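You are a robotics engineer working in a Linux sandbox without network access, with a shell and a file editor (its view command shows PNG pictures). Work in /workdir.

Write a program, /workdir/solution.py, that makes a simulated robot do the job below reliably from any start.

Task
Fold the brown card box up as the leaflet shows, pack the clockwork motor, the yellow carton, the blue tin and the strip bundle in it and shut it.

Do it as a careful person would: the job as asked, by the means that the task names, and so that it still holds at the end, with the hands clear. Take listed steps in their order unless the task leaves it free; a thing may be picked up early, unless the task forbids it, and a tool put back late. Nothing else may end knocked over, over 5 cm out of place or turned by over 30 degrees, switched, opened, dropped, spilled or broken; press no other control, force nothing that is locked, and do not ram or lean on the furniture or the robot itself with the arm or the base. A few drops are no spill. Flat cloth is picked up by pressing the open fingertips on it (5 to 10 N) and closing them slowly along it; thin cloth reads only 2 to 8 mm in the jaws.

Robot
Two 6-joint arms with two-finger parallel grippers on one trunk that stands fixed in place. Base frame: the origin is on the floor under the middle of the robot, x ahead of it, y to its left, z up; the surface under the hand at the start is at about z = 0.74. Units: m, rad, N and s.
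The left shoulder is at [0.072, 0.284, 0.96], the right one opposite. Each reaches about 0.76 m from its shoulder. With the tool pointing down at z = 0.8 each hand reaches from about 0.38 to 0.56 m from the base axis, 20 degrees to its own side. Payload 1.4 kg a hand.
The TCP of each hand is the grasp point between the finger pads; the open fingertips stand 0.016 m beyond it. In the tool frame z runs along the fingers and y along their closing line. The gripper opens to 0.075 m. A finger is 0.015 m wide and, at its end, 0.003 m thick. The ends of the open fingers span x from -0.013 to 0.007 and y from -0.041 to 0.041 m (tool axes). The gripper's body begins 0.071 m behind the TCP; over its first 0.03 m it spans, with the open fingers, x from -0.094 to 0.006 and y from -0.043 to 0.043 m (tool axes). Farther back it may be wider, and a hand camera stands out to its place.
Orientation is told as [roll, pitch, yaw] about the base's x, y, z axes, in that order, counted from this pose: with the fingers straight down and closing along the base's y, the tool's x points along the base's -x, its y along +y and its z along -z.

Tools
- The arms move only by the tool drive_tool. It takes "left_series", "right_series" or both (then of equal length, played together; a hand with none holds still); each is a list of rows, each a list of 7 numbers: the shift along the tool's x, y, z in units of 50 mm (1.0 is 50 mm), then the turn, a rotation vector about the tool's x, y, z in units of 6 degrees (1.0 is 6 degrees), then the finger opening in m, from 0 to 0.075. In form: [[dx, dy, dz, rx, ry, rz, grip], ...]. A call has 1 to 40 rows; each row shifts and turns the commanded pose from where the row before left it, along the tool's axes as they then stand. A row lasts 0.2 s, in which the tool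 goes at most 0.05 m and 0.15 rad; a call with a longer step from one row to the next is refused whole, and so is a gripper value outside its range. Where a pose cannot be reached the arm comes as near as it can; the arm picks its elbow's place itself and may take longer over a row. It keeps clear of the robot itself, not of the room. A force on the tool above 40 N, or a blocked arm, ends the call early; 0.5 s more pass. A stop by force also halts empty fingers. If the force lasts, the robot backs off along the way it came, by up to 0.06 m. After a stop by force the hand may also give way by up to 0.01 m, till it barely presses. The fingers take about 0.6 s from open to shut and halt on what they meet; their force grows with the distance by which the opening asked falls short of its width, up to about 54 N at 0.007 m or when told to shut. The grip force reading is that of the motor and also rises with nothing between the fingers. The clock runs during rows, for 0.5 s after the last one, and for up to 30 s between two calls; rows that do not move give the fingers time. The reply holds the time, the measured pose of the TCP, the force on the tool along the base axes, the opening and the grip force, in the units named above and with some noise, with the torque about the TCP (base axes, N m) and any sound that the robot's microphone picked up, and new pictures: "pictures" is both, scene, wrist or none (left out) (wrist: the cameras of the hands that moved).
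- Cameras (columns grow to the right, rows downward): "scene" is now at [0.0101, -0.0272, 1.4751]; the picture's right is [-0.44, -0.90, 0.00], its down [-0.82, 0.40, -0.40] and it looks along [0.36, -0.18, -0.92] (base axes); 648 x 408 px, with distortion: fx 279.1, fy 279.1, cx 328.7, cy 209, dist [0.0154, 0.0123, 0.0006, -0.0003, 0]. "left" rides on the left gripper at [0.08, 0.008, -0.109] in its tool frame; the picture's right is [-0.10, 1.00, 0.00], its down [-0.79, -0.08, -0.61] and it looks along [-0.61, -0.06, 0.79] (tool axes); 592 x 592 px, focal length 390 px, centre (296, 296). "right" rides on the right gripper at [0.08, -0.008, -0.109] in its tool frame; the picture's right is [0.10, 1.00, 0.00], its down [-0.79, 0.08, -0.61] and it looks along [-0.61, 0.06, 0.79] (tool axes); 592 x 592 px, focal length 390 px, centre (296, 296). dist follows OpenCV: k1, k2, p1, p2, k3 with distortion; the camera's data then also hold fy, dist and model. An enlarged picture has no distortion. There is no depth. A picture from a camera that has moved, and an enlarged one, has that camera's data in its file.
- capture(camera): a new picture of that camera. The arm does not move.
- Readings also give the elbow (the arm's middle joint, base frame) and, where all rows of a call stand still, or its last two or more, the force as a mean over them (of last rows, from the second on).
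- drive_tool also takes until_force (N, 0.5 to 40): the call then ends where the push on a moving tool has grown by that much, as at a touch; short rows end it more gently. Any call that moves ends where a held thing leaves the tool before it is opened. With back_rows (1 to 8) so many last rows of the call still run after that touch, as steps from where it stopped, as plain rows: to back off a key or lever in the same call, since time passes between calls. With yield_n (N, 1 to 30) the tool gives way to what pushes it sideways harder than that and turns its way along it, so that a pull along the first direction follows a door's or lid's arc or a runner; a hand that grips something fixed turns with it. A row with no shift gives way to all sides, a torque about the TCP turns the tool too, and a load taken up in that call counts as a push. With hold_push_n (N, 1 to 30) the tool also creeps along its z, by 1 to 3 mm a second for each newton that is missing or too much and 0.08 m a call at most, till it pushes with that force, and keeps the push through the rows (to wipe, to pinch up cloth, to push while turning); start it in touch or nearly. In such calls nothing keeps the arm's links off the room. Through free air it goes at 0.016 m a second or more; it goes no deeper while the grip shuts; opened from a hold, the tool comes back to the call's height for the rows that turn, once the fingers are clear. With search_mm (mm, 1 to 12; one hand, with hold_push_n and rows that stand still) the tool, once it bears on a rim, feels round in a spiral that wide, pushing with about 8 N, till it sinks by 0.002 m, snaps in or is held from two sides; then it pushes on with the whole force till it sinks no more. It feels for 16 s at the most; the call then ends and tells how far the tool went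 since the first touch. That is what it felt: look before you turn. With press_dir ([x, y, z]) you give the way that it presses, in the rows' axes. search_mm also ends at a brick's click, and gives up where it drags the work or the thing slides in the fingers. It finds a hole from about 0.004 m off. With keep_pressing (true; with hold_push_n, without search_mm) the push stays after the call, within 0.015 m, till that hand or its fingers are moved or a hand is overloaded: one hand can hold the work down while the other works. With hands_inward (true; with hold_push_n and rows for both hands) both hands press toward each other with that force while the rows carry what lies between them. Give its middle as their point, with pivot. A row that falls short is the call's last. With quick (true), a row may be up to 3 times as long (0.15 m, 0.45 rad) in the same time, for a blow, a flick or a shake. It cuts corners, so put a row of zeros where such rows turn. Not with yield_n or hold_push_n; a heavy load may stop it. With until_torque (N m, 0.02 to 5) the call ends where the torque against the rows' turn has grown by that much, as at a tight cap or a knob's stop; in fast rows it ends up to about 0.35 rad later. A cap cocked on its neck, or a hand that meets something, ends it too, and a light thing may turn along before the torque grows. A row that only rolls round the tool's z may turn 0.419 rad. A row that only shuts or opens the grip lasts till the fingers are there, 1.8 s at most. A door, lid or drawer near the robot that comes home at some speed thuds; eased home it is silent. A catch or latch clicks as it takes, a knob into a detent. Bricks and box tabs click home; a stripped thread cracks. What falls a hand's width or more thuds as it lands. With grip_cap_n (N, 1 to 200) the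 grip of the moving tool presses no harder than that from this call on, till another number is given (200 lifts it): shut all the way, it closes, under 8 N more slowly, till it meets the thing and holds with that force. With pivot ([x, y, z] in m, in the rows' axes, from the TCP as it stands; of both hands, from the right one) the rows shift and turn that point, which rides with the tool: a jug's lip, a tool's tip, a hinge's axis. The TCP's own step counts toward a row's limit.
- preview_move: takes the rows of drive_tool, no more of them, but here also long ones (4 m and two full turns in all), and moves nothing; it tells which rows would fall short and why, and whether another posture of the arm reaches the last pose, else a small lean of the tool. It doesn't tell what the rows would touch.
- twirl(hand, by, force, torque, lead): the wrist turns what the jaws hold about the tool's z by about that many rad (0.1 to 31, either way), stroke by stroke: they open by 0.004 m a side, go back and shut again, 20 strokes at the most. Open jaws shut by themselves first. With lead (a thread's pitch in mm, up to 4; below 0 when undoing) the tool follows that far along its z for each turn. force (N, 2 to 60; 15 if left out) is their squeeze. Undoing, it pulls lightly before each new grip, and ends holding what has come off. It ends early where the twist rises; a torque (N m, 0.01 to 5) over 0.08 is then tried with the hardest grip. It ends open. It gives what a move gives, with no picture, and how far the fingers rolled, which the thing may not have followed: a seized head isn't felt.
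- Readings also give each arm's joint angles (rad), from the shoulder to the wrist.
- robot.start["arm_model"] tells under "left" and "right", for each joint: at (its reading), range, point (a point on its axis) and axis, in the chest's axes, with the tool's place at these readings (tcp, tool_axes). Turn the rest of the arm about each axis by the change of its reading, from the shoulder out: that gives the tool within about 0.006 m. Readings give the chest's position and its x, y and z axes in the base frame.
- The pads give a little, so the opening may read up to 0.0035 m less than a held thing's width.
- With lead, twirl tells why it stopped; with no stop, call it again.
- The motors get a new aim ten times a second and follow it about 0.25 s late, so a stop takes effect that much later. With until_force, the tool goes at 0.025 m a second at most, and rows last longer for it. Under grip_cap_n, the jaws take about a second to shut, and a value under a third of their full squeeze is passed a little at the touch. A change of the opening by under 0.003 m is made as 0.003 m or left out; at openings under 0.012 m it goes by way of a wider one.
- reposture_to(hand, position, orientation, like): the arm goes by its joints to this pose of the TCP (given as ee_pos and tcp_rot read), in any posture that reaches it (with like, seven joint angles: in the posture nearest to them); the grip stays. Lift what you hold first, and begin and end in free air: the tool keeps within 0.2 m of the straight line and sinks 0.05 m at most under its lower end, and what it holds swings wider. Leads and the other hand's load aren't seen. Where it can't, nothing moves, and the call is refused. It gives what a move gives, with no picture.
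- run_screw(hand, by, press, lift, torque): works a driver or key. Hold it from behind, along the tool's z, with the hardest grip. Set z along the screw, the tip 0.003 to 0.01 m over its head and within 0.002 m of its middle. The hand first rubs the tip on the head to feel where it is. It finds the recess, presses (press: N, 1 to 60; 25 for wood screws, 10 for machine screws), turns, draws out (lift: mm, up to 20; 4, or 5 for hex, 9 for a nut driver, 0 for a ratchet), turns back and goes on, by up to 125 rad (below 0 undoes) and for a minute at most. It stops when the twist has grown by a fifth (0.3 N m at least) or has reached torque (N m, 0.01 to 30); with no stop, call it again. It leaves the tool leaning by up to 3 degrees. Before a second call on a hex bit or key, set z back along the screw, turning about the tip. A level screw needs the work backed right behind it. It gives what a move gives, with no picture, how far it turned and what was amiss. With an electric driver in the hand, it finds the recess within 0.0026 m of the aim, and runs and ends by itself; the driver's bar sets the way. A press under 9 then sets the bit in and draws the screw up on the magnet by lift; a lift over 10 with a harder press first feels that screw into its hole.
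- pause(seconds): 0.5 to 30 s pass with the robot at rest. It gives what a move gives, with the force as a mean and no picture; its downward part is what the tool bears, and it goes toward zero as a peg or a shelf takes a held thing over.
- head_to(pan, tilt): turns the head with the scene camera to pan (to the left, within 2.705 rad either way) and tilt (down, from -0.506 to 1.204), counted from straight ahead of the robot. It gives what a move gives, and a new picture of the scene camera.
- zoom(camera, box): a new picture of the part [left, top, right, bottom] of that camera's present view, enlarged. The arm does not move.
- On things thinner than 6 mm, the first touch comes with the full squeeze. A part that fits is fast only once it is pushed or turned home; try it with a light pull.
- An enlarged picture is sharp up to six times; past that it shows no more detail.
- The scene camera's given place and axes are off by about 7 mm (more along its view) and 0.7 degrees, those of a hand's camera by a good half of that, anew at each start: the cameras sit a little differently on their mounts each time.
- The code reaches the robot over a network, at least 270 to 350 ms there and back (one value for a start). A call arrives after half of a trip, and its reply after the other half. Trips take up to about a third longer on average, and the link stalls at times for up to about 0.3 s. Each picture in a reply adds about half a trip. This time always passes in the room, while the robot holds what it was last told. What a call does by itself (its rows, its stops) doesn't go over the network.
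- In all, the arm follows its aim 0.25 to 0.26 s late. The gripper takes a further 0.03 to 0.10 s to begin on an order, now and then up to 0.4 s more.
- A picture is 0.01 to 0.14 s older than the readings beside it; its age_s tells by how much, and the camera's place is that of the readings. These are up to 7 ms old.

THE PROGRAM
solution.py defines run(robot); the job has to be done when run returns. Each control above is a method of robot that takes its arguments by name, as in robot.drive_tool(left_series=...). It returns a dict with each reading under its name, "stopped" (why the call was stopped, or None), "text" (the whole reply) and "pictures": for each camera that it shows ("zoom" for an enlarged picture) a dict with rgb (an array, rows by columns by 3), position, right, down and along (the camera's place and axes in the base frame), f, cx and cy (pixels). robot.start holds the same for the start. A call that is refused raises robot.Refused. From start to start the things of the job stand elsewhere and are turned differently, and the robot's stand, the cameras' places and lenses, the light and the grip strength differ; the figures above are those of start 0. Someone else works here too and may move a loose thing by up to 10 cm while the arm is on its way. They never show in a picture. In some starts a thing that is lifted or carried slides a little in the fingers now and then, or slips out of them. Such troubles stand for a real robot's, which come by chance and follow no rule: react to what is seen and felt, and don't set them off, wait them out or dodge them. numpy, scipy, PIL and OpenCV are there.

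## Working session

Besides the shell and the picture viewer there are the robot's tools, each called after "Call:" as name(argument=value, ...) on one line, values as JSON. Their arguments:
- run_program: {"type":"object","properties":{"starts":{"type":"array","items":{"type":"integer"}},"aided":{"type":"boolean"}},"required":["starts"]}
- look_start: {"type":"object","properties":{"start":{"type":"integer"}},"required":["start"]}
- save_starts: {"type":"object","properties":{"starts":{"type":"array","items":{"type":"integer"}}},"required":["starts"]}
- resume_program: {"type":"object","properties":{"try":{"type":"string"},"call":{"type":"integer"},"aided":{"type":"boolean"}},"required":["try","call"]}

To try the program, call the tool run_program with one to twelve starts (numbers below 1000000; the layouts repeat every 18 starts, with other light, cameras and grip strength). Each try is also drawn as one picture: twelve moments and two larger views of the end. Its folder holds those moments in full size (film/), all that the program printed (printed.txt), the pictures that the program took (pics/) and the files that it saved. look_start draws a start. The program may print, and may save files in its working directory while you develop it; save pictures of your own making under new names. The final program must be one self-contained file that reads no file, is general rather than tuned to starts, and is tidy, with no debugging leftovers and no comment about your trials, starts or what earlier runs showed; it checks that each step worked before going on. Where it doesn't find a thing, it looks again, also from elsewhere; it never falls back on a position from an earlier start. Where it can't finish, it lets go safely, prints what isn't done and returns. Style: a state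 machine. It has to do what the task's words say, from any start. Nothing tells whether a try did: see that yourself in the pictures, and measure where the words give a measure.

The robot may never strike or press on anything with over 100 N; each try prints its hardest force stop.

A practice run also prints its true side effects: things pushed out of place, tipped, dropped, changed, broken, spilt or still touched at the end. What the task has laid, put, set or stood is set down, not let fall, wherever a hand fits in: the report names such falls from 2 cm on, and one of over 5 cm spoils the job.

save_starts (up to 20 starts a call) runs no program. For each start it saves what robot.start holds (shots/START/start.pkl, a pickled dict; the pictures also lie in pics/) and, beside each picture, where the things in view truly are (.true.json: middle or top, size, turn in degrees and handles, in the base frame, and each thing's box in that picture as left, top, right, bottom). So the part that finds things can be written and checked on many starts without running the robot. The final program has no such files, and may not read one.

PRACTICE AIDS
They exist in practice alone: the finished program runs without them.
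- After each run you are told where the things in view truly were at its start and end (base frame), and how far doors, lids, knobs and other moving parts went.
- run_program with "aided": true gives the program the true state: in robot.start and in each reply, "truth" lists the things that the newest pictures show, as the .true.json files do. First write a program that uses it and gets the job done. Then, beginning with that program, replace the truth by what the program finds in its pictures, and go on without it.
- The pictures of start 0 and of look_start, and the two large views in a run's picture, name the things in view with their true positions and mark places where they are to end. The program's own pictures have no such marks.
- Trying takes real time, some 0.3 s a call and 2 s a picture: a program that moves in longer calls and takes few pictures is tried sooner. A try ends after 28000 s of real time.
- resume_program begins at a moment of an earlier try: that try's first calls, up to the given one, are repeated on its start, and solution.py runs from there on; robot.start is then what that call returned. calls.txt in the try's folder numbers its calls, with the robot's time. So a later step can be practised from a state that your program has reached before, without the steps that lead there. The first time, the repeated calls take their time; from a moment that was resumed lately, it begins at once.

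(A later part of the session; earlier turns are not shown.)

Call:
run_program(starts=[18,26,31,34,20,21,22,24,25,27,28,33], aided=true)

```text
start 18: the program ran to its end; ended at 1383 s after 606 calls; force stops 0; side effects: none; picture: runs/073_start18/film.png
truly, at the start (base frame, m): brown card box middle [0.297, -0.152, 0.741], turned -154.0 degrees; clockwork motor middle [0.271, -0.538, 0.751], turned 14.0 degrees; brown card box inside top [0.298, -0.154, 0.743], turned -154.0 degrees; yellow carton middle [0.513, 0.089, 0.751], turned 65.0 degrees; blue tin middle [0.27, 0.194, 0.751], turned 128.0 degrees; strip bundle middle [0.391, -0.526, 0.748], turned 58.0 degrees; brown card box wall top middle [0.237, -0.026, 0.741], turned to -0.0 degrees (shut 90.0, open 0.0); brown card box front wall middle [0.25, -0.054, 0.741], turned to -0.0 degrees (shut 90.0, open 0.0); brown card box inner wall middle [0.223, 0.002, 0.741], turned to -0.0 degrees (shut 90.0, open 0.0); brown card box right lid wing middle [0.293, -0.395, 0.741], turned to 0.0 degrees (shut 90.0, open 0.0); brown card box lid middle [0.389, -0.345, 0.741], turned to 0.0 degrees (shut 90.0, open 0.0); brown card box left front ear middle [0.358, -0.004, 0.741], turned to -0.0 degrees (shut 90.0, open 0.0); brown card box right back ear middle [0.236, -0.301, 0.741], turned to 0.0 degrees (shut 90.0, open 0.0); brown card box back wall middle [0.344, -0.251, 0.741], turned to -0.0 degrees (shut 90.0, open 0.0); brown card box lid flap middle [0.432, -0.434, 0.741], turned to 0.0 degrees (shut 90.0, open 0.0); brown card box left side middle [0.405, -0.101, 0.741], turned to 0.0 degrees (shut 90.0, open 0.0)
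truly, at the end (base frame, m): brown card box middle [0.431, -0.026, 0.741], turned 170.0 degrees; yellow carton middle [0.385, -0.056, 0.754], turned 36.0 degrees; blue tin middle [0.406, 0.009, 0.754], turned 179.0 degrees; brown card box wall top middle [0.445, 0.052, 0.797], turned to 88.4 degrees (shut 90.0, open 0.0); brown card box front wall middle [0.445, 0.055, 0.769], turned to 89.5 degrees (shut 90.0, open 0.0); brown card box inner wall middle [0.444, 0.048, 0.77], turned to 91.7 degrees (shut 90.0, open 0.0); brown card box lid flap middle [0.443, 0.044, 0.767], turned to 85.3 degrees (shut 90.0, open 0.0); leaflet middle [0.651, -0.301, 0.873], turned -94.0 degrees; brown card box right side middle [0.341, -0.01, 0.769], turned to 89.6 degrees (shut 90.0, open 0.0); brown card box right lid wing middle [0.344, -0.014, 0.772], turned to 88.1 degrees (shut 90.0, open 0.0); brown card box back wall middle [0.417, -0.107, 0.769], turned to 88.8 degrees (shut 90.0, open 0.0); brown card box right back ear middle [0.356, -0.092, 0.769], turned to 89.5 degrees (shut 90.0, open 0.0); brown card box lid middle [0.43, -0.032, 0.793], turned to 93.7 degrees (shut 90.0, open 0.0)
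truly, parts that move: brown card box wall top turns from 90 (shut) to 0 (open) degrees: -0 at the start, -0 to 97.5 on the way, 88.4 at the end; brown card box front wall turns from 90 (shut) to 0 (open) degrees: -0 at the start, -0 to 90.7 on the way, 89.5 at the end; brown card box inner wall turns from 90 (shut) to 0 (open) degrees: -0 at the start, -0 to 101.7 on the way, 91.7 at the end; brown card box right lid wing turns from 90 (shut) to 0 (open) degrees: 0 at the start, 0 to 148 on the way, 88.1 at the end; brown card box lid turns from 90 (shut) to 0 (open) degrees: 0 at the start, -2 to 93.8 on the way, 93.7 at the end; brown card box left front ear turns from 90 (shut) to 0 (open) degrees: -0 at the start, -27.9 to 147.1 on the way, 89.6 at the end; brown card box right back ear turns from 90 (shut) to 0 (open) degrees: 0 at the start, -27.9 to 153.4 on the way, 89.5 at the end; brown card box back wall turns from 90 (shut) to 0 (open) degrees: -0 at the start, -0.5 to 90.5 on the way, 88.8 at the end
raise the back wall: the jaws did not get the card
The box is folded, packed and shut.

start 26: the program ran to its end; ended at 1191 s after 533 calls; force stops 1, the hardest at 40 N; side effects: none; picture: runs/073_start26/film.png
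truly, at the start (base frame, m): brown card box middle [0.35, -0.035, 0.741], turned -172.0 degrees; clockwork motor middle [0.425, -0.527, 0.751], turned 76.0 degrees; brown card box inside top [0.35, -0.037, 0.743], turned -172.0 degrees; yellow carton middle [0.348, 0.237, 0.751], turned -16.0 degrees; blue tin middle [0.436, 0.315, 0.751], turned 154.0 degrees; strip bundle middle [0.287, -0.477, 0.748], turned 47.0 degrees; brown card box right front ear middle [0.217, 0.055, 0.741], turned to -0.0 degrees (shut 90.0, open 0.0); brown card box front wall middle [0.335, 0.073, 0.741], turned to -0.0 degrees (shut 90.0, open 0.0); brown card box wall top middle [0.33, 0.104, 0.741], turned to -0.0 degrees (shut 90.0, open 0.0); brown card box inner wall middle [0.326, 0.134, 0.741], turned to -0.0 degrees (shut 90.0, open 0.0); brown card box right side middle [0.231, -0.052, 0.741], turned to 0.0 degrees (shut 90.0, open 0.0); brown card box right lid wing middle [0.272, -0.265, 0.741], turned to 0.0 degrees (shut 90.0, open 0.0); brown card box lid middle [0.379, -0.247, 0.741], turned to 0.0 degrees (shut 90.0, open 0.0); brown card box right back ear middle [0.246, -0.158, 0.741], turned to 0.0 degrees (shut 90.0, open 0.0); brown card box back wall middle [0.364, -0.144, 0.741], turned to -0.0 degrees (shut 90.0, open 0.0); brown card box lid flap middle [0.392, -0.345, 0.741], turned to 0.0 degrees (shut 90.0, open 0.0)
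truly, at the end (base frame, m): brown card box middle [0.426, 0.038, 0.741], turned 161.0 degrees; clockwork motor middle [0.443, -0.012, 0.754], turned 70.0 degrees; blue tin middle [0.409, 0.073, 0.754], turned 121.0 degrees; brown card box wall top middle [0.452, 0.112, 0.797], turned to 84.3 degrees (shut 90.0, open 0.0); brown card box lid flap middle [0.449, 0.103, 0.797], turned to 92.7 degrees (shut 90.0, open 0.0); brown card box front wall middle [0.453, 0.115, 0.769], turned to 89.5 degrees (shut 90.0, open 0.0); brown card box right lid wing middle [0.342, 0.065, 0.788], turned to 87.8 degrees (shut 90.0, open 0.0); brown card box inner wall middle [0.45, 0.108, 0.77], turned to 95.0 degrees (shut 90.0, open 0.0); brown card box right side middle [0.339, 0.068, 0.769], turned to 89.1 degrees (shut 90.0, open 0.0); brown card box lid middle [0.423, 0.029, 0.808], turned to 84.1 degrees (shut 90.0, open 0.0)
truly, parts that move: brown card box right front ear turns from 90 (shut) to 0 (open) degrees: -0 at the start, -29.4 to 150.6 on the way, 89.6 at the end; brown card box front wall turns from 90 (shut) to 0 (open) degrees: -0 at the start, -0 to 90.5 on the way, 89.5 at the end; brown card box wall top turns from 90 (shut) to 0 (open) degrees: -0 at the start, -0 to 97.2 on the way, 84.3 at the end; brown card box inner wall turns from 90 (shut) to 0 (open) degrees: -0 at the start, -2.9 to 109.6 on the way, 95 at the end; brown card box right side turns from 90 (shut) to 0 (open) degrees: 0 at the start, 0 to 147.4 on the way, 89.1 at the end; brown card box right lid wing turns from 90 (shut) to 0 (open) degrees: 0 at the start, 0 to 147.4 on the way, 87.8 at the end; brown card box lid turns from 90 (shut) to 0 (open) degrees: 0 at the start, -0.8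 to 84.1 on the way, 84.1 at the end; brown card box right back ear turns from 90 (shut) to 0 (open) degrees: 0 at the start, -29.4 to 154.4 on the way, 89.4 at the end
raise the front wall: a move was cut short: stopped in row 4 (left hand): the force on the tool passed its limit at 40 N (the readings are from after the stop); the commanded pose is now the measured one
letting go: a move was cut short: out of reach
letting go: a move was cut short: out of reach
letting go: a move was cut short: out of reach
pack the clockwork motor: the jaws did not get the clockwork motor
shut the lid: the flap does not go in
The box is folded, packed and shut.

start 31: the program ran to its end; ended at 409 s after 185 calls; force stops 0; side effects: none; picture: runs/073_start31/film.png
truly, at the start (base frame, m): brown card box middle [0.294, 0.02, 0.741], turned -167.0 degrees; clockwork motor middle [0.274, -0.438, 0.751], turned -30.0 degrees; brown card box inside top [0.294, 0.019, 0.743], turned -167.0 degrees; yellow carton middle [0.433, 0.264, 0.751], turned -171.0 degrees; blue tin middle [0.311, 0.328, 0.751], turned 4.0 degrees; brown card box lid middle [0.343, -0.187, 0.741], turned to 0.0 degrees (shut 90.0, open 0.0); brown card box left lid wing middle [0.449, -0.165, 0.741], turned to 0.0 degrees (shut 90.0, open 0.0); brown card box lid flap middle [0.366, -0.284, 0.741], turned to 0.0 degrees (shut 90.0, open 0.0); brown card box back wall middle [0.319, -0.086, 0.741], turned to -0.0 degrees (shut 90.0, open 0.0); brown card box right lid wing middle [0.239, -0.216, 0.741], turned to 0.0 degrees (shut 90.0, open 0.0); brown card box left back ear middle [0.434, -0.057, 0.741], turned to 0.0 degrees (shut 90.0, open 0.0); brown card box front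 wall middle [0.268, 0.127, 0.741], turned to -0.0 degrees (shut 90.0, open 0.0); brown card box right back ear middle [0.203, -0.112, 0.741], turned to 0.0 degrees (shut 90.0, open 0.0); brown card box wall top middle [0.261, 0.157, 0.741], turned to -0.0 degrees (shut 90.0, open 0.0); brown card box inner wall middle [0.254, 0.186, 0.741], turned to -0.0 degrees (shut 90.0, open 0.0); brown card box right side middle [0.178, -0.007, 0.741], turned to 0.0 degrees (shut 90.0, open 0.0)
truly, at the end (base frame, m): brown card box middle [0.37, -0.007, 0.742], turned -177.0 degrees; clockwork motor middle [0.274, -0.438, 0.751], turned -30.0 degrees; brown card box inside top [0.37, -0.008, 0.743], turned -177.0 degrees; yellow carton middle [0.433, 0.264, 0.751], turned -171.0 degrees; blue tin middle [0.311, 0.328, 0.751], turned 4.0 degrees; strip bundle middle [0.183, -0.458, 0.748], turned 129.0 degrees; brown card box lid flap middle [0.384, -0.319, 0.742], turned to 0.0 degrees (shut 90.0, open 0.0); brown card box inner wall middle [0.362, 0.164, 0.742], turned to -0.0 degrees (shut 90.0, open 0.0); brown card box right lid wing middle [0.272, -0.228, 0.742], turned to 0.1 degrees (shut 90.0, open 0.0); brown card box lid middle [0.38, -0.22, 0.741], turned to -0.0 degrees (shut 90.0, open 0.0); brown card box wall top middle [0.364, 0.133, 0.742], turned to -0.0 degrees (shut 90.0, open 0.0); brown card box front wall middle [0.365, 0.103, 0.742], turned to 0.6 degrees (shut 90.0, open 0.0); brown card box left lid wing middle [0.488, -0.218, 0.742], turned to 1.4 degrees (shut 90.0, open 0.0); brown card box right front ear middle [0.246, 0.095, 0.742], turned to 0.0 degrees (shut 90.0, open 0.0); brown card box left front ear middle [0.484, 0.106, 0.745],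 turned to 0.2 degrees (shut 90.0, open 0.0); brown card box back wall middle [0.375, -0.116, 0.742], turned to -0.0 degrees (shut 90.0, open 0.0)
truly, parts that move: brown card box lid turns from 90 (shut) to 0 (open) degrees: 0 at the start, 0 to 0 on the way, -0 at the end; brown card box left lid wing turns from 90 (shut) to 0 (open) degrees: 0 at the start, 0 to 1.4 on the way, 1.4 at the end; brown card box lid flap turns from 90 (shut) to 0 (open) degrees: 0 at the start, 0 to 0 on the way, 0 at the end; brown card box back wall turns from 90 (shut) to 0 (open) degrees: -0 at the start, -0 to 9.9 on the way, -0 at the end; brown card box right lid wing turns from 90 (shut) to 0 (open) degrees: 0 at the start, 0 to 0.1 on the way, 0.1 at the end; brown card box left back ear turns from 90 (shut) to 0 (open) degrees: 0 at the start, 0 to 0.2 on the way, 0.2 at the end; brown card box front wall turns from 90 (shut) to 0 (open) degrees: -0 at the start, -0 to 1.8 on the way, 0.6 at the end; brown card box right back ear turns from 90 (shut) to 0 (open) degrees: 0 at the start, 0 to 0 on the way, 0 at the end
raise the near side: a move was cut short: out of reach
raise the near side: a move was cut short: out of reach
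raise the near side: a move was cut short: out of reach
raise the near side: a move was cut short: out of reach
raise the near side: a move was cut short: out of reach
Not done: raise the near side, crease the far side, crease the near side, fold the near front ear, fold the far front ear, right the far side, right the near side, raise the front wall, fold the inner wall, press the tabs home, fold the near back ear, fold the far back ear, raise the back wall, fold the near wing, fold the far wing, fold the flap, place the tray, pack the clockwork motor, pack the yellow carton, pack the blue tin, pack the strip bundle, shut the lid.

start 34: the program ran to its end; ended at 1251 s after 576 calls; force stops 0; side effects: none; picture: runs/073_start34/film.png
truly, at the start (base frame, m): brown card box middle [0.267, -0.003, 0.741], turned -161.0 degrees; clockwork motor middle [0.311, -0.465, 0.751], turned -18.0 degrees; brown card box inside top [0.267, -0.005, 0.743], turned -161.0 degrees; yellow carton middle [0.507, 0.234, 0.751], turned -34.0 degrees; blue tin middle [0.284, 0.291, 0.751], turned 38.0 degrees; strip bundle middle [0.198, -0.368, 0.748], turned -123.0 degrees; brown card box front wall middle [0.231, 0.1, 0.741], turned to -0.0 degrees (shut 90.0, open 0.0); brown card box wall top middle [0.22, 0.129, 0.741], turned to -0.0 degrees (shut 90.0, open 0.0); brown card box back wall middle [0.303, -0.106, 0.741], turned to -0.0 degrees (shut 90.0, open 0.0); brown card box lid middle [0.338, -0.204, 0.741], turned to 0.0 degrees (shut 90.0, open 0.0); brown card box inner wall middle [0.21, 0.158, 0.741], turned to -0.0 degrees (shut 90.0, open 0.0); brown card box left front ear middle [0.343, 0.138, 0.741], turned to -0.0 degrees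 (shut 90.0, open 0.0); brown card box right lid wing middle [0.237, -0.243, 0.741], turned to 0.0 degrees (shut 90.0, open 0.0); brown card box right back ear middle [0.19, -0.144, 0.741], turned to 0.0 degrees (shut 90.0, open 0.0); brown card box left side middle [0.379, 0.037, 0.741], turned to 0.0 degrees (shut 90.0, open 0.0); brown card box right side middle [0.154, -0.043, 0.741], turned to 0.0 degrees (shut 90.0, open 0.0)
truly, at the end (base frame, m): brown card box middle [0.424, 0.04, 0.741], turned 170.0 degrees; clockwork motor middle [0.448, -0.003, 0.754], turned 80.0 degrees; brown card box inside top [0.424, 0.038, 0.743], turned 170.0 degrees; yellow carton middle [0.471, 0.062, 0.764], turned -115.0 degrees; blue tin middle [0.383, 0.006, 0.754], turned -39.0 degrees; strip bundle middle [0.198, -0.368, 0.748], turned -123.0 degrees; brown card box lid flap middle [0.377, -0.239, 0.811], turned to 75.9 degrees (shut 90.0, open 0.0); brown card box wall top middle [0.437, 0.118, 0.797], turned to 83.8 degrees (shut 90.0, open 0.0); brown card box right lid wing middle [0.302, -0.15, 0.788], turned to 85.7 degrees (shut 90.0, open 0.0); brown card box left lid wing middle [0.477, -0.179, 0.788], turned to 85.9 degrees (shut 90.0, open 0.0); brown card box front wall middle [0.438, 0.121, 0.769], turned to 89.5 degrees (shut 90.0, open 0.0); brown card box lid middle [0.389, -0.167, 0.767], turned to 11.9 degrees (shut 90.0, open 0.0); brown card box inner wall middle [0.437, 0.114, 0.77], turned to 95.4 degrees (shut 90.0, open 0.0); brown card box right side middle [0.334, 0.056, 0.769], turned to 89.1 degrees (shut 90.0, open 0.0)
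truly, parts that move: brown card box front wall turns from 90 (shut) to 0 (open) degrees: -0 at the start, -0 to 90.7 on the way, 89.5 at the end; brown card box wall top turns from 90 (shut) to 0 (open) degrees: -0 at the start, -0 to 97.2 on the way, 83.8 at the end; brown card box back wall turns from 90 (shut) to 0 (open) degrees: -0 at the start, -1.6 to 20.8 on the way, 4.2 at the end; brown card box lid turns from 90 (shut) to 0 (open) degrees: 0 at the start, -0.7 to 67.8 on the way, 11.9 at the end; brown card box inner wall turns from 90 (shut) to 0 (open) degrees: -0 at the start, -0 to 110.8 on the way, 95.4 at the end; brown card box left front ear turns from 90 (shut) to 0 (open) degrees: -0 at the start, -40.2 to 145.6 on the way, 89.6 at the end; brown card box right lid wing turns from 90 (shut) to 0 (open) degrees: 0 at the start, 0 to 147.5 on the way, 85.7 at the end; brown card box right back ear turns from 90 (shut) to 0 (open) degrees: 0 at the start, -27.9 to 158.7 on the way, 91 at the end
raise the near side: a move was cut short: out of reach
pack the strip bundle: a move was cut short: out of reach
pack the strip bundle: a move was cut short: out of reach
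pack the strip bundle: a move was cut short: out of reach
pack the strip bundle: a move was cut short: out of reach
pack the strip bundle: a move was cut short: out of reach
Not done: pack the strip bundle, shut the lid.

start 20: the program ran to its end; ended at 1062 s after 471 calls; force stops 0; side effects: none; picture: runs/073_start20/film.png
truly, at the start (base frame, m): brown card box middle [0.449, -0.075, 0.741], turned -172.0 degrees; clockwork motor middle [0.658, -0.474, 0.751], turned 61.0 degrees; brown card box inside top [0.449, -0.077, 0.743], turned -172.0 degrees; yellow carton middle [0.69, 0.099, 0.751], turned -100.0 degrees; blue tin middle [0.521, 0.272, 0.751], turned 71.0 degrees; brown card box right front ear middle [0.316, 0.015, 0.741], turned to -0.0 degrees (shut 90.0, open 0.0); brown card box right lid wing middle [0.372, -0.305, 0.741], turned to 0.0 degrees (shut 90.0, open 0.0); brown card box right back ear middle [0.346, -0.198, 0.741], turned to 0.0 degrees (shut 90.0, open 0.0); brown card box lid middle [0.479, -0.286, 0.741], turned to 0.0 degrees (shut 90.0, open 0.0); brown card box back wall middle [0.465, -0.183, 0.741], turned to -0.0 degrees (shut 90.0, open 0.0); brown card box right side middle [0.331, -0.092, 0.741], turned to 0.0 degrees (shut 90.0, open 0.0); brown card box wall top middle [0.43, 0.064, 0.741], turned to -0.0 degrees (shut 90.0, open 0.0); brown card box inner wall middle [0.425, 0.094, 0.741], turned to -0.0 degrees (shut 90.0, open 0.0); brown card box front wall middle [0.434, 0.033, 0.741], turned to -0.0 degrees (shut 90.0, open 0.0); brown card box lid flap middle [0.493, -0.385, 0.741], turned to 0.0 degrees (shut 90.0, open 0.0); brown card box left lid wing middle [0.587,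 -0.274, 0.741], turned to 0.0 degrees (shut 90.0, open 0.0)
truly, at the end (base frame, m): brown card box middle [0.439, 0.031, 0.741], turned 165.0 degrees; blue tin middle [0.458, -0.011, 0.754], turned -60.0 degrees; brown card box wall top middle [0.458, 0.107, 0.797], turned to 87.2 degrees (shut 90.0, open 0.0); brown card box front wall middle [0.459, 0.111, 0.769], turned to 89.5 degrees (shut 90.0, open 0.0); brown card box inner wall middle [0.457, 0.104, 0.77], turned to 92.0 degrees (shut 90.0, open 0.0); brown card box lid flap middle [0.456, 0.1, 0.767], turned to 88.2 degrees (shut 90.0, open 0.0); brown card box right side middle [0.35, 0.054, 0.769], turned to 89.5 degrees (shut 90.0, open 0.0); brown card box right lid wing middle [0.353, 0.051, 0.772], turned to 88.1 degrees (shut 90.0, open 0.0); brown card box lid middle [0.437, 0.027, 0.793], turned to 92.0 degrees (shut 90.0, open 0.0); brown card box right back ear middle [0.359, -0.028, 0.769], turned to 90.4 degrees (shut 90.0, open 0.0); brown card box left lid wing middle [0.523, 0.007, 0.772], turned to 88.2 degrees (shut 90.0, open 0.0); brown card box left side middle [0.527, 0.008, 0.769], turned to 89.8 degrees (shut 90.0, open 0.0); brown card box back wall middle [0.418, -0.047, 0.769], turned to 90.4 degrees (shut 90.0, open 0.0)
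truly, parts that move: brown card box right front ear turns from 90 (shut) to 0 (open) degrees: -0 at the start, -41 to 153.9 on the way, 89.6 at the end; brown card box right lid wing turns from 90 (shut) to 0 (open) degrees: 0 at the start, 0 to 147.4 on the way, 88.1 at the end; brown card box right back ear turns from 90 (shut) to 0 (open) degrees: 0 at the start, -41 to 158.1 on the way, 90.4 at the end; brown card box lid turns from 90 (shut) to 0 (open) degrees: 0 at the start, -1 to 92 on the way, 92 at the end; brown card box back wall turns from 90 (shut) to 0 (open) degrees: -0 at the start, -0 to 90.5 on the way, 90.4 at the end; brown card box right side turns from 90 (shut) to 0 (open) degrees: 0 at the start, 0 to 150.3 on the way, 89.5 at the end; brown card box wall top turns from 90 (shut) to 0 (open) degrees: -0 at the start, -0 to 98 on the way, 87.2 at the end; brown card box inner wall turns from 90 (shut) to 0 (open) degrees: -0 at the start, -1.6 to 100.7 on the way, 92 at the end
The box is folded, packed and shut.

start 21: the program ran to its end; ended at 1233 s after 555 calls; force stops 0; side effects: none; picture: runs/073_start21/film.png
truly, at the start (base frame, m): brown card box middle [0.474, -0.092, 0.741], turned 155.0 degrees; clockwork motor middle [0.515, -0.587, 0.751], turned 120.0 degrees; brown card box inside top [0.473, -0.094, 0.743], turned 155.0 degrees; yellow carton middle [0.685, 0.217, 0.751], turned 146.0 degrees; blue tin middle [0.379, 0.229, 0.751], turned -150.0 degrees; strip bundle middle [0.406, -0.441, 0.748], turned -151.0 degrees; brown card box right side middle [0.366, -0.042, 0.741], turned to 0.0 degrees (shut 90.0, open 0.0); brown card box right lid wing middle [0.285, -0.244, 0.741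], turned to 0.0 degrees (shut 90.0, open 0.0); brown card box right front ear middle [0.411, 0.055, 0.741], turned to -0.0 degrees (shut 90.0, open 0.0); brown card box lid middle [0.385, -0.286, 0.741], turned to 0.0 degrees (shut 90.0, open 0.0); brown card box right back ear middle [0.321, -0.14, 0.741], turned to 0.0 degrees (shut 90.0, open 0.0); brown card box back wall middle [0.428, -0.191, 0.741], turned to -0.0 degrees (shut 90.0, open 0.0); brown card box lid flap middle [0.343, -0.376, 0.741], turned to 0.0 degrees (shut 90.0, open 0.0); brown card box left lid wing middle [0.482, -0.334, 0.741], turned to 0.0 degrees (shut 90.0, open 0.0); brown card box front wall middle [0.52, 0.007, 0.741], turned to -0.0 degrees (shut 90.0, open 0.0); brown card box wall top middle [0.533, 0.035, 0.741], turned to -0.0 degrees (shut 90.0, open 0.0)
truly, at the end (base frame, m): brown card box middle [0.485, 0.228, 0.741], turned 167.0 degrees; clockwork motor middle [0.513, 0.193, 0.754], turned -103.0 degrees; brown card box inside top [0.485, 0.227, 0.743], turned 167.0 degrees; yellow carton middle [0.45, 0.189, 0.754], turned 76.0 degrees; blue tin middle [0.47, 0.248, 0.754], turned -64.0 degrees; strip bundle middle [0.54, 0.259, 0.751], turned -166.0 degrees; brown card box wall top middle [0.502, 0.305, 0.797], turned to 89.6 degrees (shut 90.0, open 0.0); brown card box front wall middle [0.503, 0.308, 0.769], turned to 89.5 degrees (shut 90.0, open 0.0); brown card box inner wall middle [0.501, 0.301, 0.769], turned to 89.6 degrees (shut 90.0, open 0.0); brown card box right side middle [0.395, 0.248, 0.769], turned to 89.1 degrees (shut 90.0, open 0.0); brown card box left side middle [0.574, 0.208, 0.769], turned to 89.8 degrees (shut 90.0, open 0.0); brown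 card box right back ear middle [0.407, 0.166, 0.769], turned to 89.7 degrees (shut 90.0, open 0.0); brown card box left back ear middle [0.53, 0.141, 0.769], turned to 96.0 degrees (shut 90.0, open 0.0); brown card box back wall middle [0.463, 0.13, 0.761], turned to 45.3 degrees (shut 90.0, open 0.0); brown card box right lid wing middle [0.367, 0.12, 0.863], turned to 76.6 degrees (shut 90.0, open 0.0); brown card box lid middle [0.452, 0.083, 0.852], turned to 22.4 degrees (shut 90.0, open 0.0)
truly, parts that move: brown card box right side turns from 90 (shut) to 0 (open) degrees: 0 at the start, 0 to 153.2 on the way, 89.1 at the end; brown card box right lid wing turns from 90 (shut) to 0 (open) degrees: 0 at the start, 0 to 145.7 on the way, 76.6 at the end; brown card box right front ear turns from 90 (shut) to 0 (open) degrees: -0 at the start, -51.9 to 149.9 on the way, 89.6 at the end; brown card box lid turns from 90 (shut) to 0 (open) degrees: 0 at the start, -1.2 to 56 on the way, 22.4 at the end; brown card box right back ear turns from 90 (shut) to 0 (open) degrees: 0 at the start, -51.9 to 156.3 on the way, 89.7 at the end; brown card box back wall turns from 90 (shut) to 0 (open) degrees: -0 at the start, -1.5 to 90.6 on the way, 45.3 at the end; brown card box lid flap turns from 90 (shut) to 0 (open) degrees: 0 at the start, -17.3 to 132.7 on the way, 61.1 at the end; brown card box left lid wing turns from 90 (shut) to 0 (open) degrees: 0 at the start, 0 to 148.9 on the way, 86.4 at the end
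shut the lid: the flap does not go in
shut the lid: the flap does not go in
shut the lid: the flap does not go in
shut the lid: a move was cut short: stopped in row 4 (left hand): the arm was blocked; the commanded pose is now the measured one
letting go: a move was cut short: out of reach
letting go: a move was cut short: out of reach
letting go: a move was cut short: out of reach
shut the lid: a move was cut short: stopped in row 2 (left hand): the arm was blocked; the commanded pose is now the measured one
letting go: a move was cut short: out of reach
letting go: a move was cut short: out of reach
letting go: a move was cut short: out of reach
Not done: shut the lid.

start 22: the program ran to its end; ended at 1134 s after 485 calls; force stops 0; side effects: none; picture: runs/073_start22/film.png
truly, at the start (base frame, m): brown card box middle [0.484, 0.088, 0.741], turned 160.0 degrees; clockwork motor middle [0.403, -0.293, 0.751], turned 142.0 degrees; brown card box inside top [0.484, 0.086, 0.743], turned 160.0 degrees; yellow carton middle [0.389, 0.336, 0.751], turned 94.0 degrees; blue tin middle [0.531, 0.376, 0.751], turned -179.0 degrees; strip bundle middle [0.586, -0.311, 0.748], turned -15.0 degrees; brown card box right lid wing middle [0.309, -0.08, 0.741], turned to 0.0 degrees (shut 90.0, open 0.0); brown card box lid middle [0.412, -0.113, 0.741], turned to -0.0 degrees (shut 90.0, open 0.0); brown card box lid flap middle [0.379, -0.207, 0.741], turned to 0.0 degrees (shut 90.0, open 0.0); brown card box right back ear middle [0.336, 0.027, 0.741], turned to 0.0 degrees (shut 90.0, open 0.0); brown card box back wall middle [0.447, -0.015, 0.741], turned to -0.0 degrees (shut 90.0, open 0.0); brown card box left lid wing middle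 [0.513, -0.153, 0.741], turned to 0.0 degrees (shut 90.0, open 0.0); brown card box right side middle [0.372, 0.128, 0.741], turned to -0.0 degrees (shut 90.0, open 0.0); brown card box left back ear middle [0.56, -0.054, 0.741], turned to 0.0 degrees (shut 90.0, open 0.0); brown card box right front ear middle [0.409, 0.229, 0.741], turned to -0.0 degrees (shut 90.0, open 0.0); brown card box left side middle [0.596, 0.047, 0.741], turned to -0.0 degrees (shut 90.0, open 0.0)
truly, at the end (base frame, m): brown card box middle [0.421, 0.017, 0.741], turned 163.0 degrees; blue tin middle [0.459, 0.033, 0.754], turned 129.0 degrees; brown card box wall top middle [0.445, 0.092, 0.797], turned to 86.3 degrees (shut 90.0, open 0.0); brown card box front wall middle [0.446, 0.095, 0.769], turned to 89.5 degrees (shut 90.0, open 0.0); brown card box inner wall middle [0.443, 0.089, 0.77], turned to 93.0 degrees (shut 90.0, open 0.0); brown card box lid flap middle [0.442, 0.085, 0.767], turned to 88.1 degrees (shut 90.0, open 0.0); brown card box right side middle [0.334, 0.045, 0.769], turned to 89.6 degrees (shut 90.0, open 0.0); brown card box right lid wing middle [0.337, 0.041, 0.772], turned to 88.1 degrees (shut 90.0, open 0.0); brown card box lid middle [0.42, 0.013, 0.793], turned to 92.1 degrees (shut 90.0, open 0.0)
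truly, parts that move: brown card box right lid wing turns from 90 (shut) to 0 (open) degrees: 0 at the start, 0 to 147.9 on the way, 88.1 at the end; brown card box lid turns from 90 (shut) to 0 (open) degrees: -0 at the start, -0 to 92.1 on the way, 92.1 at the end; brown card box lid flap turns from 90 (shut) to 0 (open) degrees: 0 at the start, -16.7 to 133 on the way, 88.1 at the end; brown card box right back ear turns from 90 (shut) to 0 (open) degrees: 0 at the start, -33.2 to 160.8 on the way, 92.1 at the end; brown card box back wall turns from 90 (shut) to 0 (open) degrees: -0 at the start, -0 to 90.5 on the way, 90.3 at the end; brown card box left lid wing turns from 90 (shut) to 0 (open) degrees: 0 at the start, -0.5 to 148.1 on the way, 88.1 at the end; brown card box right side turns from 90 (shut) to 0 (open) degrees: -0 at the start, -0 to 148.3 on the way, 89.6 at the end; brown card box left back ear turns from 90 (shut) to 0 (open) degrees: 0 at the start, -29 to 165.4 on the way, 94.2 at the end
The box is folded, packed and shut.

start 24: the program ran to its end; ended at 1190 s after 509 calls; force stops 0; side effects: none; picture: runs/073_start24/film.png
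truly, at the start (base frame, m): brown card box middle [0.349, -0.141, 0.741], turned -149.0 degrees; clockwork motor middle [0.495, -0.612, 0.751], turned 144.0 degrees; brown card box inside top [0.349, -0.143, 0.743], turned -149.0 degrees; yellow carton middle [0.306, 0.21, 0.751], turned 127.0 degrees; blue tin middle [0.434, 0.238, 0.751], turned 32.0 degrees; strip bundle middle [0.256, -0.485, 0.748], turned 65.0 degrees; brown card box inner wall middle [0.26, 0.004, 0.741], turned to -0.0 degrees (shut 90.0, open 0.0); brown card box wall top middle [0.276, -0.022, 0.741], turned to -0.0 degrees (shut 90.0, open 0.0); brown card box front wall middle [0.292, -0.048, 0.741], turned to -0.0 degrees (shut 90.0, open 0.0); brown card box left front ear middle [0.394, 0.012, 0.741], turned to -0.0 degrees (shut 90.0, open 0.0); brown card box right back ear middle [0.303, -0.295, 0.741], turned to 0.0 degrees (shut 90.0, open 0.0); brown card box right front ear middle [0.191, -0.111, 0.741], turned to -0.0 degrees (shut 90.0, open 0.0); brown card box right side middle [0.247, -0.203, 0.741], turned to 0.0 degrees (shut 90.0, open 0.0); brown card box right lid wing middle [0.369, -0.383, 0.741], turned to 0.0 degrees (shut 90.0, open 0.0); brown card box back wall middle [0.405, -0.235, 0.741], turned to -0.0 degrees (shut 90.0, open 0.0); brown card box left side middle [0.45, -0.079, 0.741], turned to 0.0 degrees (shut 90.0, open 0.0)
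truly, at the end (base frame, m): brown card box middle [0.43, 0.032, 0.741], turned 169.0 degrees; blue tin middle [0.466, 0.057, 0.754], turned 157.0 degrees; brown card box wall top middle [0.445, 0.109, 0.797], turned to 85.4 degrees (shut 90.0, open 0.0); brown card box front wall middle [0.445, 0.113, 0.769], turned to 89.5 degrees (shut 90.0, open 0.0); brown card box inner wall middle [0.444, 0.106, 0.77], turned to 93.8 degrees (shut 90.0, open 0.0); brown card box lid flap middle [0.443, 0.102, 0.767], turned to 88.2 degrees (shut 90.0, open 0.0); brown card box right side middle [0.34, 0.049, 0.769], turned to 89.5 degrees (shut 90.0, open 0.0); brown card box right lid wing middle [0.344, 0.046, 0.772], turned to 88.1 degrees (shut 90.0, open 0.0); brown card box lid middle [0.429, 0.028, 0.793], turned to 92.1 degrees (shut 90.0, open 0.0); brown card box right back ear middle [0.355, -0.033, 0.769], turned to 90.8 degrees (shut 90.0, open 0.0); brown card box left lid wing middle [0.516, 0.014, 0.772], turned to 88.1 degrees (shut 90.0, open 0.0); brown card box left side middle [0.52, 0.015, 0.769], turned to 89.7 degrees (shut 90.0, open 0.0)
truly, parts that move: brown card box inner wall turns from 90 (shut) to 0 (open) degrees: -0 at the start, -0.2 to 109 on the way, 93.8 at the end; brown card box wall top turns from 90 (shut) to 0 (open) degrees: -0 at the start, -0.3 to 96.7 on the way, 85.4 at the end; brown card box front wall turns from 90 (shut) to 0 (open) degrees: -0 at the start, -0 to 90.5 on the way, 89.5 at the end; brown card box left front ear turns from 90 (shut) to 0 (open) degrees: -0 at the start, -28.3 to 142.4 on the way, 89.6 at the end; brown card box right back ear turns from 90 (shut) to 0 (open) degrees: 0 at the start, -50.1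 to 158.8 on the way, 90.8 at the end; brown card box right front ear turns from 90 (shut) to 0 (open) degrees: -0 at the start, -50.1 to 153 on the way, 89.6 at the end; brown card box right side turns from 90 (shut) to 0 (open) degrees: 0 at the start, 0 to 152.8 on the way, 89.5 at the end; brown card box right lid wing turns from 90 (shut) to 0 (open) degrees: 0 at the start, 0 to 147.8 on the way, 88.1 at the end
raise the front wall: the jaws did not get the card
The box is folded, packed and shut.

start 25: the program ran to its end; ended at 1099 s after 488 calls; force stops 1, the hardest at 40 N; side effects: none; picture: runs/073_start25/film.png
truly, at the start (base frame, m): brown card box middle [0.473, -0.009, 0.741], turned -167.0 degrees; clockwork motor middle [0.606, -0.429, 0.751], turned 19.0 degrees; brown card box inside top [0.473, -0.011, 0.743], turned -167.0 degrees; yellow carton middle [0.67, 0.315, 0.751], turned -143.0 degrees; blue tin middle [0.461, 0.289, 0.751], turned -83.0 degrees; strip bundle middle [0.522, -0.508, 0.748], turned 36.0 degrees; brown card box right front ear middle [0.333, 0.07, 0.741], turned to -0.0 degrees (shut 90.0, open 0.0); brown card box right back ear middle [0.38, -0.14, 0.741], turned to 0.0 degrees (shut 90.0, open 0.0); brown card box right lid wing middle [0.414, -0.244, 0.741], turned to 0.0 degrees (shut 90.0, open 0.0); brown card box wall top middle [0.442, 0.127, 0.741], turned to -0.0 degrees (shut 90.0, open 0.0); brown card box front wall middle [0.449, 0.097, 0.741], turned to -0.0 degrees (shut 90.0, open 0.0); brown card box right side middle [0.356, -0.035, 0.741], turned to 0.0 degrees (shut 90.0, open 0.0); brown card box inner wall middle [0.436, 0.157, 0.741], turned to -0.0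 degrees (shut 90.0, open 0.0); brown card box back wall middle [0.496, -0.116, 0.741], turned to -0.0 degrees (shut 90.0, open 0.0); brown card box lid middle [0.519, -0.218, 0.741], turned to 0.0 degrees (shut 90.0, open 0.0); brown card box lid flap middle [0.541, -0.315, 0.741], turned to 0.0 degrees (shut 90.0, open 0.0)
truly, at the end (base frame, m): brown card box middle [0.426, 0.028, 0.741], turned 164.0 degrees; blue tin middle [0.443, -0.015, 0.754], turned -45.0 degrees; brown card box wall top middle [0.448, 0.103, 0.797], turned to 85.5 degrees (shut 90.0, open 0.0); brown card box front wall middle [0.448, 0.107, 0.769], turned to 89.5 degrees (shut 90.0, open 0.0); brown card box inner wall middle [0.446, 0.1, 0.77], turned to 93.8 degrees (shut 90.0, open 0.0); brown card box lid flap middle [0.446, 0.097, 0.767], turned to 88.2 degrees (shut 90.0, open 0.0); brown card box right side middle [0.338, 0.053, 0.769], turned to 89.6 degrees (shut 90.0, open 0.0); brown card box right lid wing middle [0.341, 0.05, 0.772], turned to 88.1 degrees (shut 90.0, open 0.0); brown card box lid middle [0.424, 0.023, 0.793], turned to 92.1 degrees (shut 90.0, open 0.0)
truly, parts that move: brown card box right front ear turns from 90 (shut) to 0 (open) degrees: -0 at the start, -32.6 to 155.6 on the way, 89.6 at the end; brown card box right back ear turns from 90 (shut) to 0 (open) degrees: 0 at the start, -32.6 to 160.9 on the way, 92.4 at the end; brown card box right lid wing turns from 90 (shut) to 0 (open) degrees: 0 at the start, 0 to 145.9 on the way, 88.1 at the end; brown card box wall top turns from 90 (shut) to 0 (open) degrees: -0 at the start, -0 to 97.1 on the way, 85.5 at the end; brown card box front wall turns from 90 (shut) to 0 (open) degrees: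 -0 at the start, -0 to 90.6 on the way, 89.5 at the end; brown card box right side turns from 90 (shut) to 0 (open) degrees: 0 at the start, -0.2 to 148.5 on the way, 89.6 at the end; brown card box inner wall turns from 90 (shut) to 0 (open) degrees: -0 at the start, -0.9 to 109 on the way, 93.8 at the end; brown card box back wall turns from 90 (shut) to 0 (open) degrees: -0 at the start, -0 to 90.5 on the way, 90.2 at the end
fold the inner wall: a move was cut short: stopped in row 10 (right hand): the force on the tool passed its limit at 40 N (the readings are from after the stop); the commanded pose is now the measured one
The box is folded, packed and shut.

start 27: the program ran to its end; ended at 1284 s after 578 calls; force stops 1, the hardest at 130 N; side effects: packing bench is still touched; picture: runs/073_start27/film.png
truly, at the start (base frame, m): brown card box middle [0.414, -0.032, 0.741], turned 142.0 degrees; clockwork motor middle [0.542, -0.395, 0.751], turned -101.0 degrees; brown card box inside top [0.413, -0.033, 0.743], turned 142.0 degrees; yellow carton middle [0.356, 0.219, 0.751], turned 70.0 degrees; blue tin middle [0.267, 0.185, 0.751], turned 165.0 degrees; strip bundle middle [0.323, -0.539, 0.748], turned 106.0 degrees; brown card box right side middle [0.32, 0.041, 0.741], turned to 0.0 degrees (shut 90.0, open 0.0); brown card box right back ear middle [0.254, -0.044, 0.741], turned to 0.0 degrees (shut 90.0, open 0.0); brown card box right front ear middle [0.386, 0.126, 0.741], turned to -0.0 degrees (shut 90.0, open 0.0); brown card box back wall middle [0.347, -0.118, 0.741], turned to -0.0 degrees (shut 90.0, open 0.0); brown card box right lid wing middle [0.196, -0.137, 0.741], turned to 0.0 degrees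 (shut 90.0, open 0.0); brown card box front wall middle [0.481, 0.054, 0.741], turned to -0.0 degrees (shut 90.0, open 0.0); brown card box wall top middle [0.5, 0.079, 0.741], turned to -0.0 degrees (shut 90.0, open 0.0); brown card box lid middle [0.283, -0.201, 0.741], turned to 0.0 degrees (shut 90.0, open 0.0); brown card box inner wall middle [0.518, 0.103, 0.741], turned to -0.0 degrees (shut 90.0, open 0.0); brown card box lid flap middle [0.222, -0.279, 0.741], turned to 0.0 degrees (shut 90.0, open 0.0)
truly, at the end (base frame, m): brown card box middle [0.514, 0.218, 0.741], turned 166.0 degrees; clockwork motor middle [0.47, 0.192, 0.754], turned -116.0 degrees; brown card box inside top [0.513, 0.216, 0.743], turned 166.0 degrees; yellow carton middle [0.536, 0.176, 0.754], turned 77.0 degrees; blue tin middle [0.555, 0.247, 0.754], turned 3.0 degrees; strip bundle middle [0.486, 0.26, 0.751], turned -161.0 degrees; brown card box front wall middle [0.533, 0.297, 0.769], turned to 89.5 degrees (shut 90.0, open 0.0); brown card box inner wall middle [0.531, 0.291, 0.77], turned to 94.2 degrees (shut 90.0, open 0.0); brown card box wall top middle [0.532, 0.294, 0.797], turned to 85.0 degrees (shut 90.0, open 0.0); brown card box right side middle [0.424, 0.24, 0.769], turned to 89.0 degrees (shut 90.0, open 0.0); brown card box left side middle [0.603, 0.196, 0.769], turned to 89.3 degrees (shut 90.0, open 0.0); brown card box right back ear middle [0.434, 0.158, 0.77], turned to 92.2 degrees (shut 90.0, open 0.0); brown card box left back ear middle [0.557, 0.131, 0.769], turned to 97.0 degrees (shut 90.0, open 0.0); brown card box back wall middle [0.49, 0.119, 0.761], turned to 44.5 degrees (shut 90.0, open 0.0); brown card box right lid wing middle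 [0.392, 0.109, 0.862], turned to 75.2 degrees (shut 90.0, open 0.0); brown card box lid middle [0.478, 0.07, 0.85], turned to 21.5 degrees (shut 90.0, open 0.0)
truly, parts that move: brown card box right side turns from 90 (shut) to 0 (open) degrees: 0 at the start, 0 to 149.2 on the way, 89 at the end; brown card box right back ear turns from 90 (shut) to 0 (open) degrees: 0 at the start, -36.6 to 159.6 on the way, 92.2 at the end; brown card box right front ear turns from 90 (shut) to 0 (open) degrees: -0 at the start, -36.7 to 144.6 on the way, 89.6 at the end; brown card box back wall turns from 90 (shut) to 0 (open) degrees: -0 at the start, -0.1 to 90.8 on the way, 44.5 at the end; brown card box right lid wing turns from 90 (shut) to 0 (open) degrees: 0 at the start, 0 to 144.5 on the way, 75.2 at the end; brown card box front wall turns from 90 (shut) to 0 (open) degrees: -0 at the start, -0 to 90.7 on the way, 89.5 at the end; brown card box wall top turns from 90 (shut) to 0 (open) degrees: -0 at the start, -0 to 97.4 on the way, 85 at the end; brown card box lid turns from 90 (shut) to 0 (open) degrees: 0 at the start, 0 to 63.4 on the way, 21.5 at the end
shut the lid: the flap does not go in
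shut the lid: the flap does not go in
shut the lid: a move was cut short: out of reach
letting go: a move was cut short: out of reach
letting go: a move was cut short: out of reach
letting go: a move was cut short: out of reach
shut the lid: the flap does not go in
letting go: a move was cut short: out of reach
letting go: a move was cut short: out of reach
letting go: a move was cut short: out of reach
shut the lid: a move was cut short: stopped in row 4 (left hand): the force on the tool passed its limit at 130 N (the readings are from after the stop); the commanded pose is now the measured one
letting go: a move was cut short: out of reach
letting go: a move was cut short: out of reach
letting go: a move was cut short: out of reach
Not done: shut the lid.

start 28: the program ran to its end; ended at 1136 s after 498 calls; force stops 0; side effects: none; picture: runs/073_start28/film.png
truly, at the start (base frame, m): brown card box middle [0.378, -0.038, 0.741], turned 150.0 degrees; clockwork motor middle [0.601, -0.448, 0.751], turned 62.0 degrees; brown card box inside top [0.377, -0.04, 0.743], turned 150.0 degrees; yellow carton middle [0.556, 0.203, 0.751], turned 27.0 degrees; blue tin middle [0.401, 0.221, 0.751], turned 126.0 degrees; strip bundle middle [0.484, -0.512, 0.748], turned -113.0 degrees; brown card box right side middle [0.274, 0.021, 0.741], turned to 0.0 degrees (shut 90.0, open 0.0); brown card box right front ear middle [0.328, 0.114, 0.741], turned to -0.0 degrees (shut 90.0, open 0.0); brown card box right back ear middle [0.221, -0.073, 0.741], turned to 0.0 degrees (shut 90.0, open 0.0); brown card box front wall middle [0.432, 0.057, 0.741], turned to -0.0 degrees (shut 90.0, open 0.0); brown card box wall top middle [0.447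, 0.084, 0.741], turned to -0.0 degrees (shut 90.0, open 0.0); brown card box back wall middle [0.324, -0.133, 0.741], turned to -0.0 degrees (shut 90.0, open 0.0); brown card box inner wall middle [0.462, 0.11, 0.741], turned to -0.0 degrees (shut 90.0, open 0.0); brown card box right lid wing middle [0.177, -0.173, 0.741], turned to 0.0 degrees (shut 90.0, open 0.0); brown card box left side middle [0.482, -0.097, 0.741], turned to -0.0 degrees (shut 90.0, open 0.0); brown card box left front ear middle [0.535, -0.003, 0.741], turned to -0.0 degrees (shut 90.0, open 0.0)
truly, at the end (base frame, m): blue tin middle [0.384, -0.006, 0.754], turned 124.0 degrees; brown card box wall top middle [0.452, 0.092, 0.797], turned to 84.4 degrees (shut 90.0, open 0.0); brown card box front wall middle [0.453, 0.096, 0.769], turned to 89.5 degrees (shut 90.0, open 0.0); brown card box inner wall middle [0.451, 0.089, 0.77], turned to 94.8 degrees (shut 90.0, open 0.0); brown card box lid flap middle [0.449, 0.086, 0.767], turned to 88.2 degrees (shut 90.0, open 0.0); brown card box right side middle [0.34, 0.047, 0.769], turned to 89.5 degrees (shut 90.0, open 0.0); brown card box right lid wing middle [0.343, 0.044, 0.772], turned to 88.1 degrees (shut 90.0, open 0.0); brown card box lid middle [0.425, 0.014, 0.793], turned to 92.0 degrees (shut 90.0, open 0.0)
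truly, parts that move: brown card box right side turns from 90 (shut) to 0 (open) degrees: 0 at the start, -0.4 to 147.8 on the way, 89.5 at the end; brown card box right front ear turns from 90 (shut) to 0 (open) degrees: -0 at the start, -31.1 to 153.2 on the way, 89.6 at the end; brown card box right back ear turns from 90 (shut) to 0 (open) degrees: 0 at the start, -31.1 to 157.7 on the way, 90.2 at the end; brown card box front wall turns from 90 (shut) to 0 (open) degrees: -0 at the start, -0 to 90.6 on the way, 89.5 at the end; brown card box wall top turns from 90 (shut) to 0 (open) degrees: -0 at the start, -0 to 97.4 on the way, 84.4 at the end; brown card box back wall turns from 90 (shut) to 0 (open) degrees: -0 at the start, -0 to 90.5 on the way, 90.4 at the end; brown card box inner wall turns from 90 (shut) to 0 (open) degrees: -0 at the start, -1.4 to 109.5 on the way, 94.8 at the end; brown card box right lid wing turns from 90 (shut) to 0 (open) degrees: 0 at the start, 0 to 143.3 on the way, 88.1 at the end
pack the clockwork motor: the jaws did not get the clockwork motor
The box is folded, packed and shut.

start 33: the program ran to its end; ended at 1341 s after 603 calls; force stops 1, the hardest at 52 N; side effects: none; picture: runs/073_start33/film.png
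truly, at the start (base frame, m): brown card box middle [0.453, 0.123, 0.741], turned 174.0 degrees; clockwork motor middle [0.454, -0.298, 0.751], turned 84.0 degrees; brown card box inside top [0.453, 0.121, 0.743], turned 174.0 degrees; yellow carton middle [0.294, 0.391, 0.751], turned 88.0 degrees; blue tin middle [0.412, 0.488, 0.751], turned 62.0 degrees; strip bundle middle [0.297, -0.243, 0.748], turned -63.0 degrees; brown card box right lid wing middle [0.324, -0.082, 0.741], turned to 0.0 degrees (shut 90.0, open 0.0); brown card box right back ear middle [0.324, 0.027, 0.741], turned to 0.0 degrees (shut 90.0, open 0.0); brown card box lid middle [0.432, -0.09, 0.741], turned to 0.0 degrees (shut 90.0, open 0.0); brown card box back wall middle [0.442, 0.014, 0.741], turned to -0.0 degrees (shut 90.0, open 0.0); brown card box right side middle [0.335, 0.134, 0.741], turned to 0.0 degrees (shut 90.0, open 0.0); brown card box right front ear middle [0.345, 0.241, 0.741], turned to -0.0 degrees (shut 90.0, open 0.0); brown card box lid flap middle [0.422, -0.189, 0.741], turned to 0.0 degrees (shut 90.0, open 0.0); brown card box front wall middle [0.464, 0.231, 0.741], turned to -0.0 degrees (shut 90.0, open 0.0); brown card box wall top middle [0.467, 0.262, 0.741], turned to -0.0 degrees (shut 90.0, open 0.0); brown card box left lid wing middle [0.539, -0.104, 0.741], turned to 0.0 degrees (shut 90.0, open 0.0)
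truly, at the end (base frame, m): brown card box middle [0.496, 0.188, 0.741], turned 165.0 degrees; clockwork motor middle [0.507, 0.139, 0.754], turned 76.0 degrees; brown card box inside top [0.496, 0.187, 0.743], turned 165.0 degrees; yellow carton middle [0.444, 0.161, 0.754], turned 28.0 degrees; blue tin middle [0.535, 0.202, 0.754], turned 32.0 degrees; strip bundle middle [0.476, 0.214, 0.751], turned -47.0 degrees; brown card box wall top middle [0.516, 0.264, 0.797], turned to 84.2 degrees (shut 90.0, open 0.0); brown card box front wall middle [0.517, 0.267, 0.769], turned to 89.5 degrees (shut 90.0, open 0.0); brown card box inner wall middle [0.515, 0.26, 0.77], turned to 95.0 degrees (shut 90.0, open 0.0); brown card box right side middle [0.407, 0.212, 0.769], turned to 88.8 degrees (shut 90.0, open 0.0); brown card box left side middle [0.585, 0.165, 0.769], turned to 89.4 degrees (shut 90.0, open 0.0); brown card box right back ear middle [0.415, 0.127, 0.77], turned to 85.4 degrees (shut 90.0, open 0.0); brown card box left back ear middle [0.536, 0.097, 0.769], turned to 90.0 degrees (shut 90.0, open 0.0); brown card box back wall middle [0.47, 0.09, 0.76], turned to 43.0 degrees (shut 90.0, open 0.0); brown card box right lid wing middle [0.37, 0.072, 0.859], turned to 76.0 degrees (shut 90.0, open 0.0); brown card box lid middle [0.455, 0.033, 0.845], turned to 16.7 degrees (shut 90.0, open 0.0)
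truly, parts that move: brown card box right lid wing turns from 90 (shut) to 0 (open) degrees: 0 at the start, 0 to 140.5 on the way, 76 at the end; brown card box right back ear turns from 90 (shut) to 0 (open) degrees: 0 at the start, -36.7 to 143.5 on the way, 85.4 at the end; brown card box lid turns from 90 (shut) to 0 (open) degrees: 0 at the start, -0.5 to 47.9 on the way, 16.7 at the end; brown card box back wall turns from 90 (shut) to 0 (open) degrees: -0 at the start, -0 to 90.5 on the way, 43 at the end; brown card box right side turns from 90 (shut) to 0 (open) degrees: 0 at the start, 0 to 149.2 on the way, 88.8 at the end; brown card box right front ear turns from 90 (shut) to 0 (open) degrees: -0 at the start, -36.7 to 152.9 on the way, 89.6 at the end; brown card box lid flap turns from 90 (shut) to 0 (open) degrees: 0 at the start, -13.1 to 132.1 on the way, 75.5 at the end; brown card box front wall turns from 90 (shut) to 0 (open) degrees: -0 at the start, -0 to 90.5 on the way, 89.5 at the end
raise the back wall: a move was cut short: stopped in row 4 (right hand): the force on the tool passed its limit at 52 N (the readings are from after the stop); the commanded pose is now the measured one
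shut the lid: the flap does not go in
shut the lid: the flap does not go in
shut the lid: the flap does not go in
shut the lid: the flap does not go in
shut the lid: a move was cut short: out of reach
letting go: a move was cut short: out of reach
letting go: a move was cut short: out of reach
letting go: a move was cut short: out of reach
Not done: shut the lid.
```

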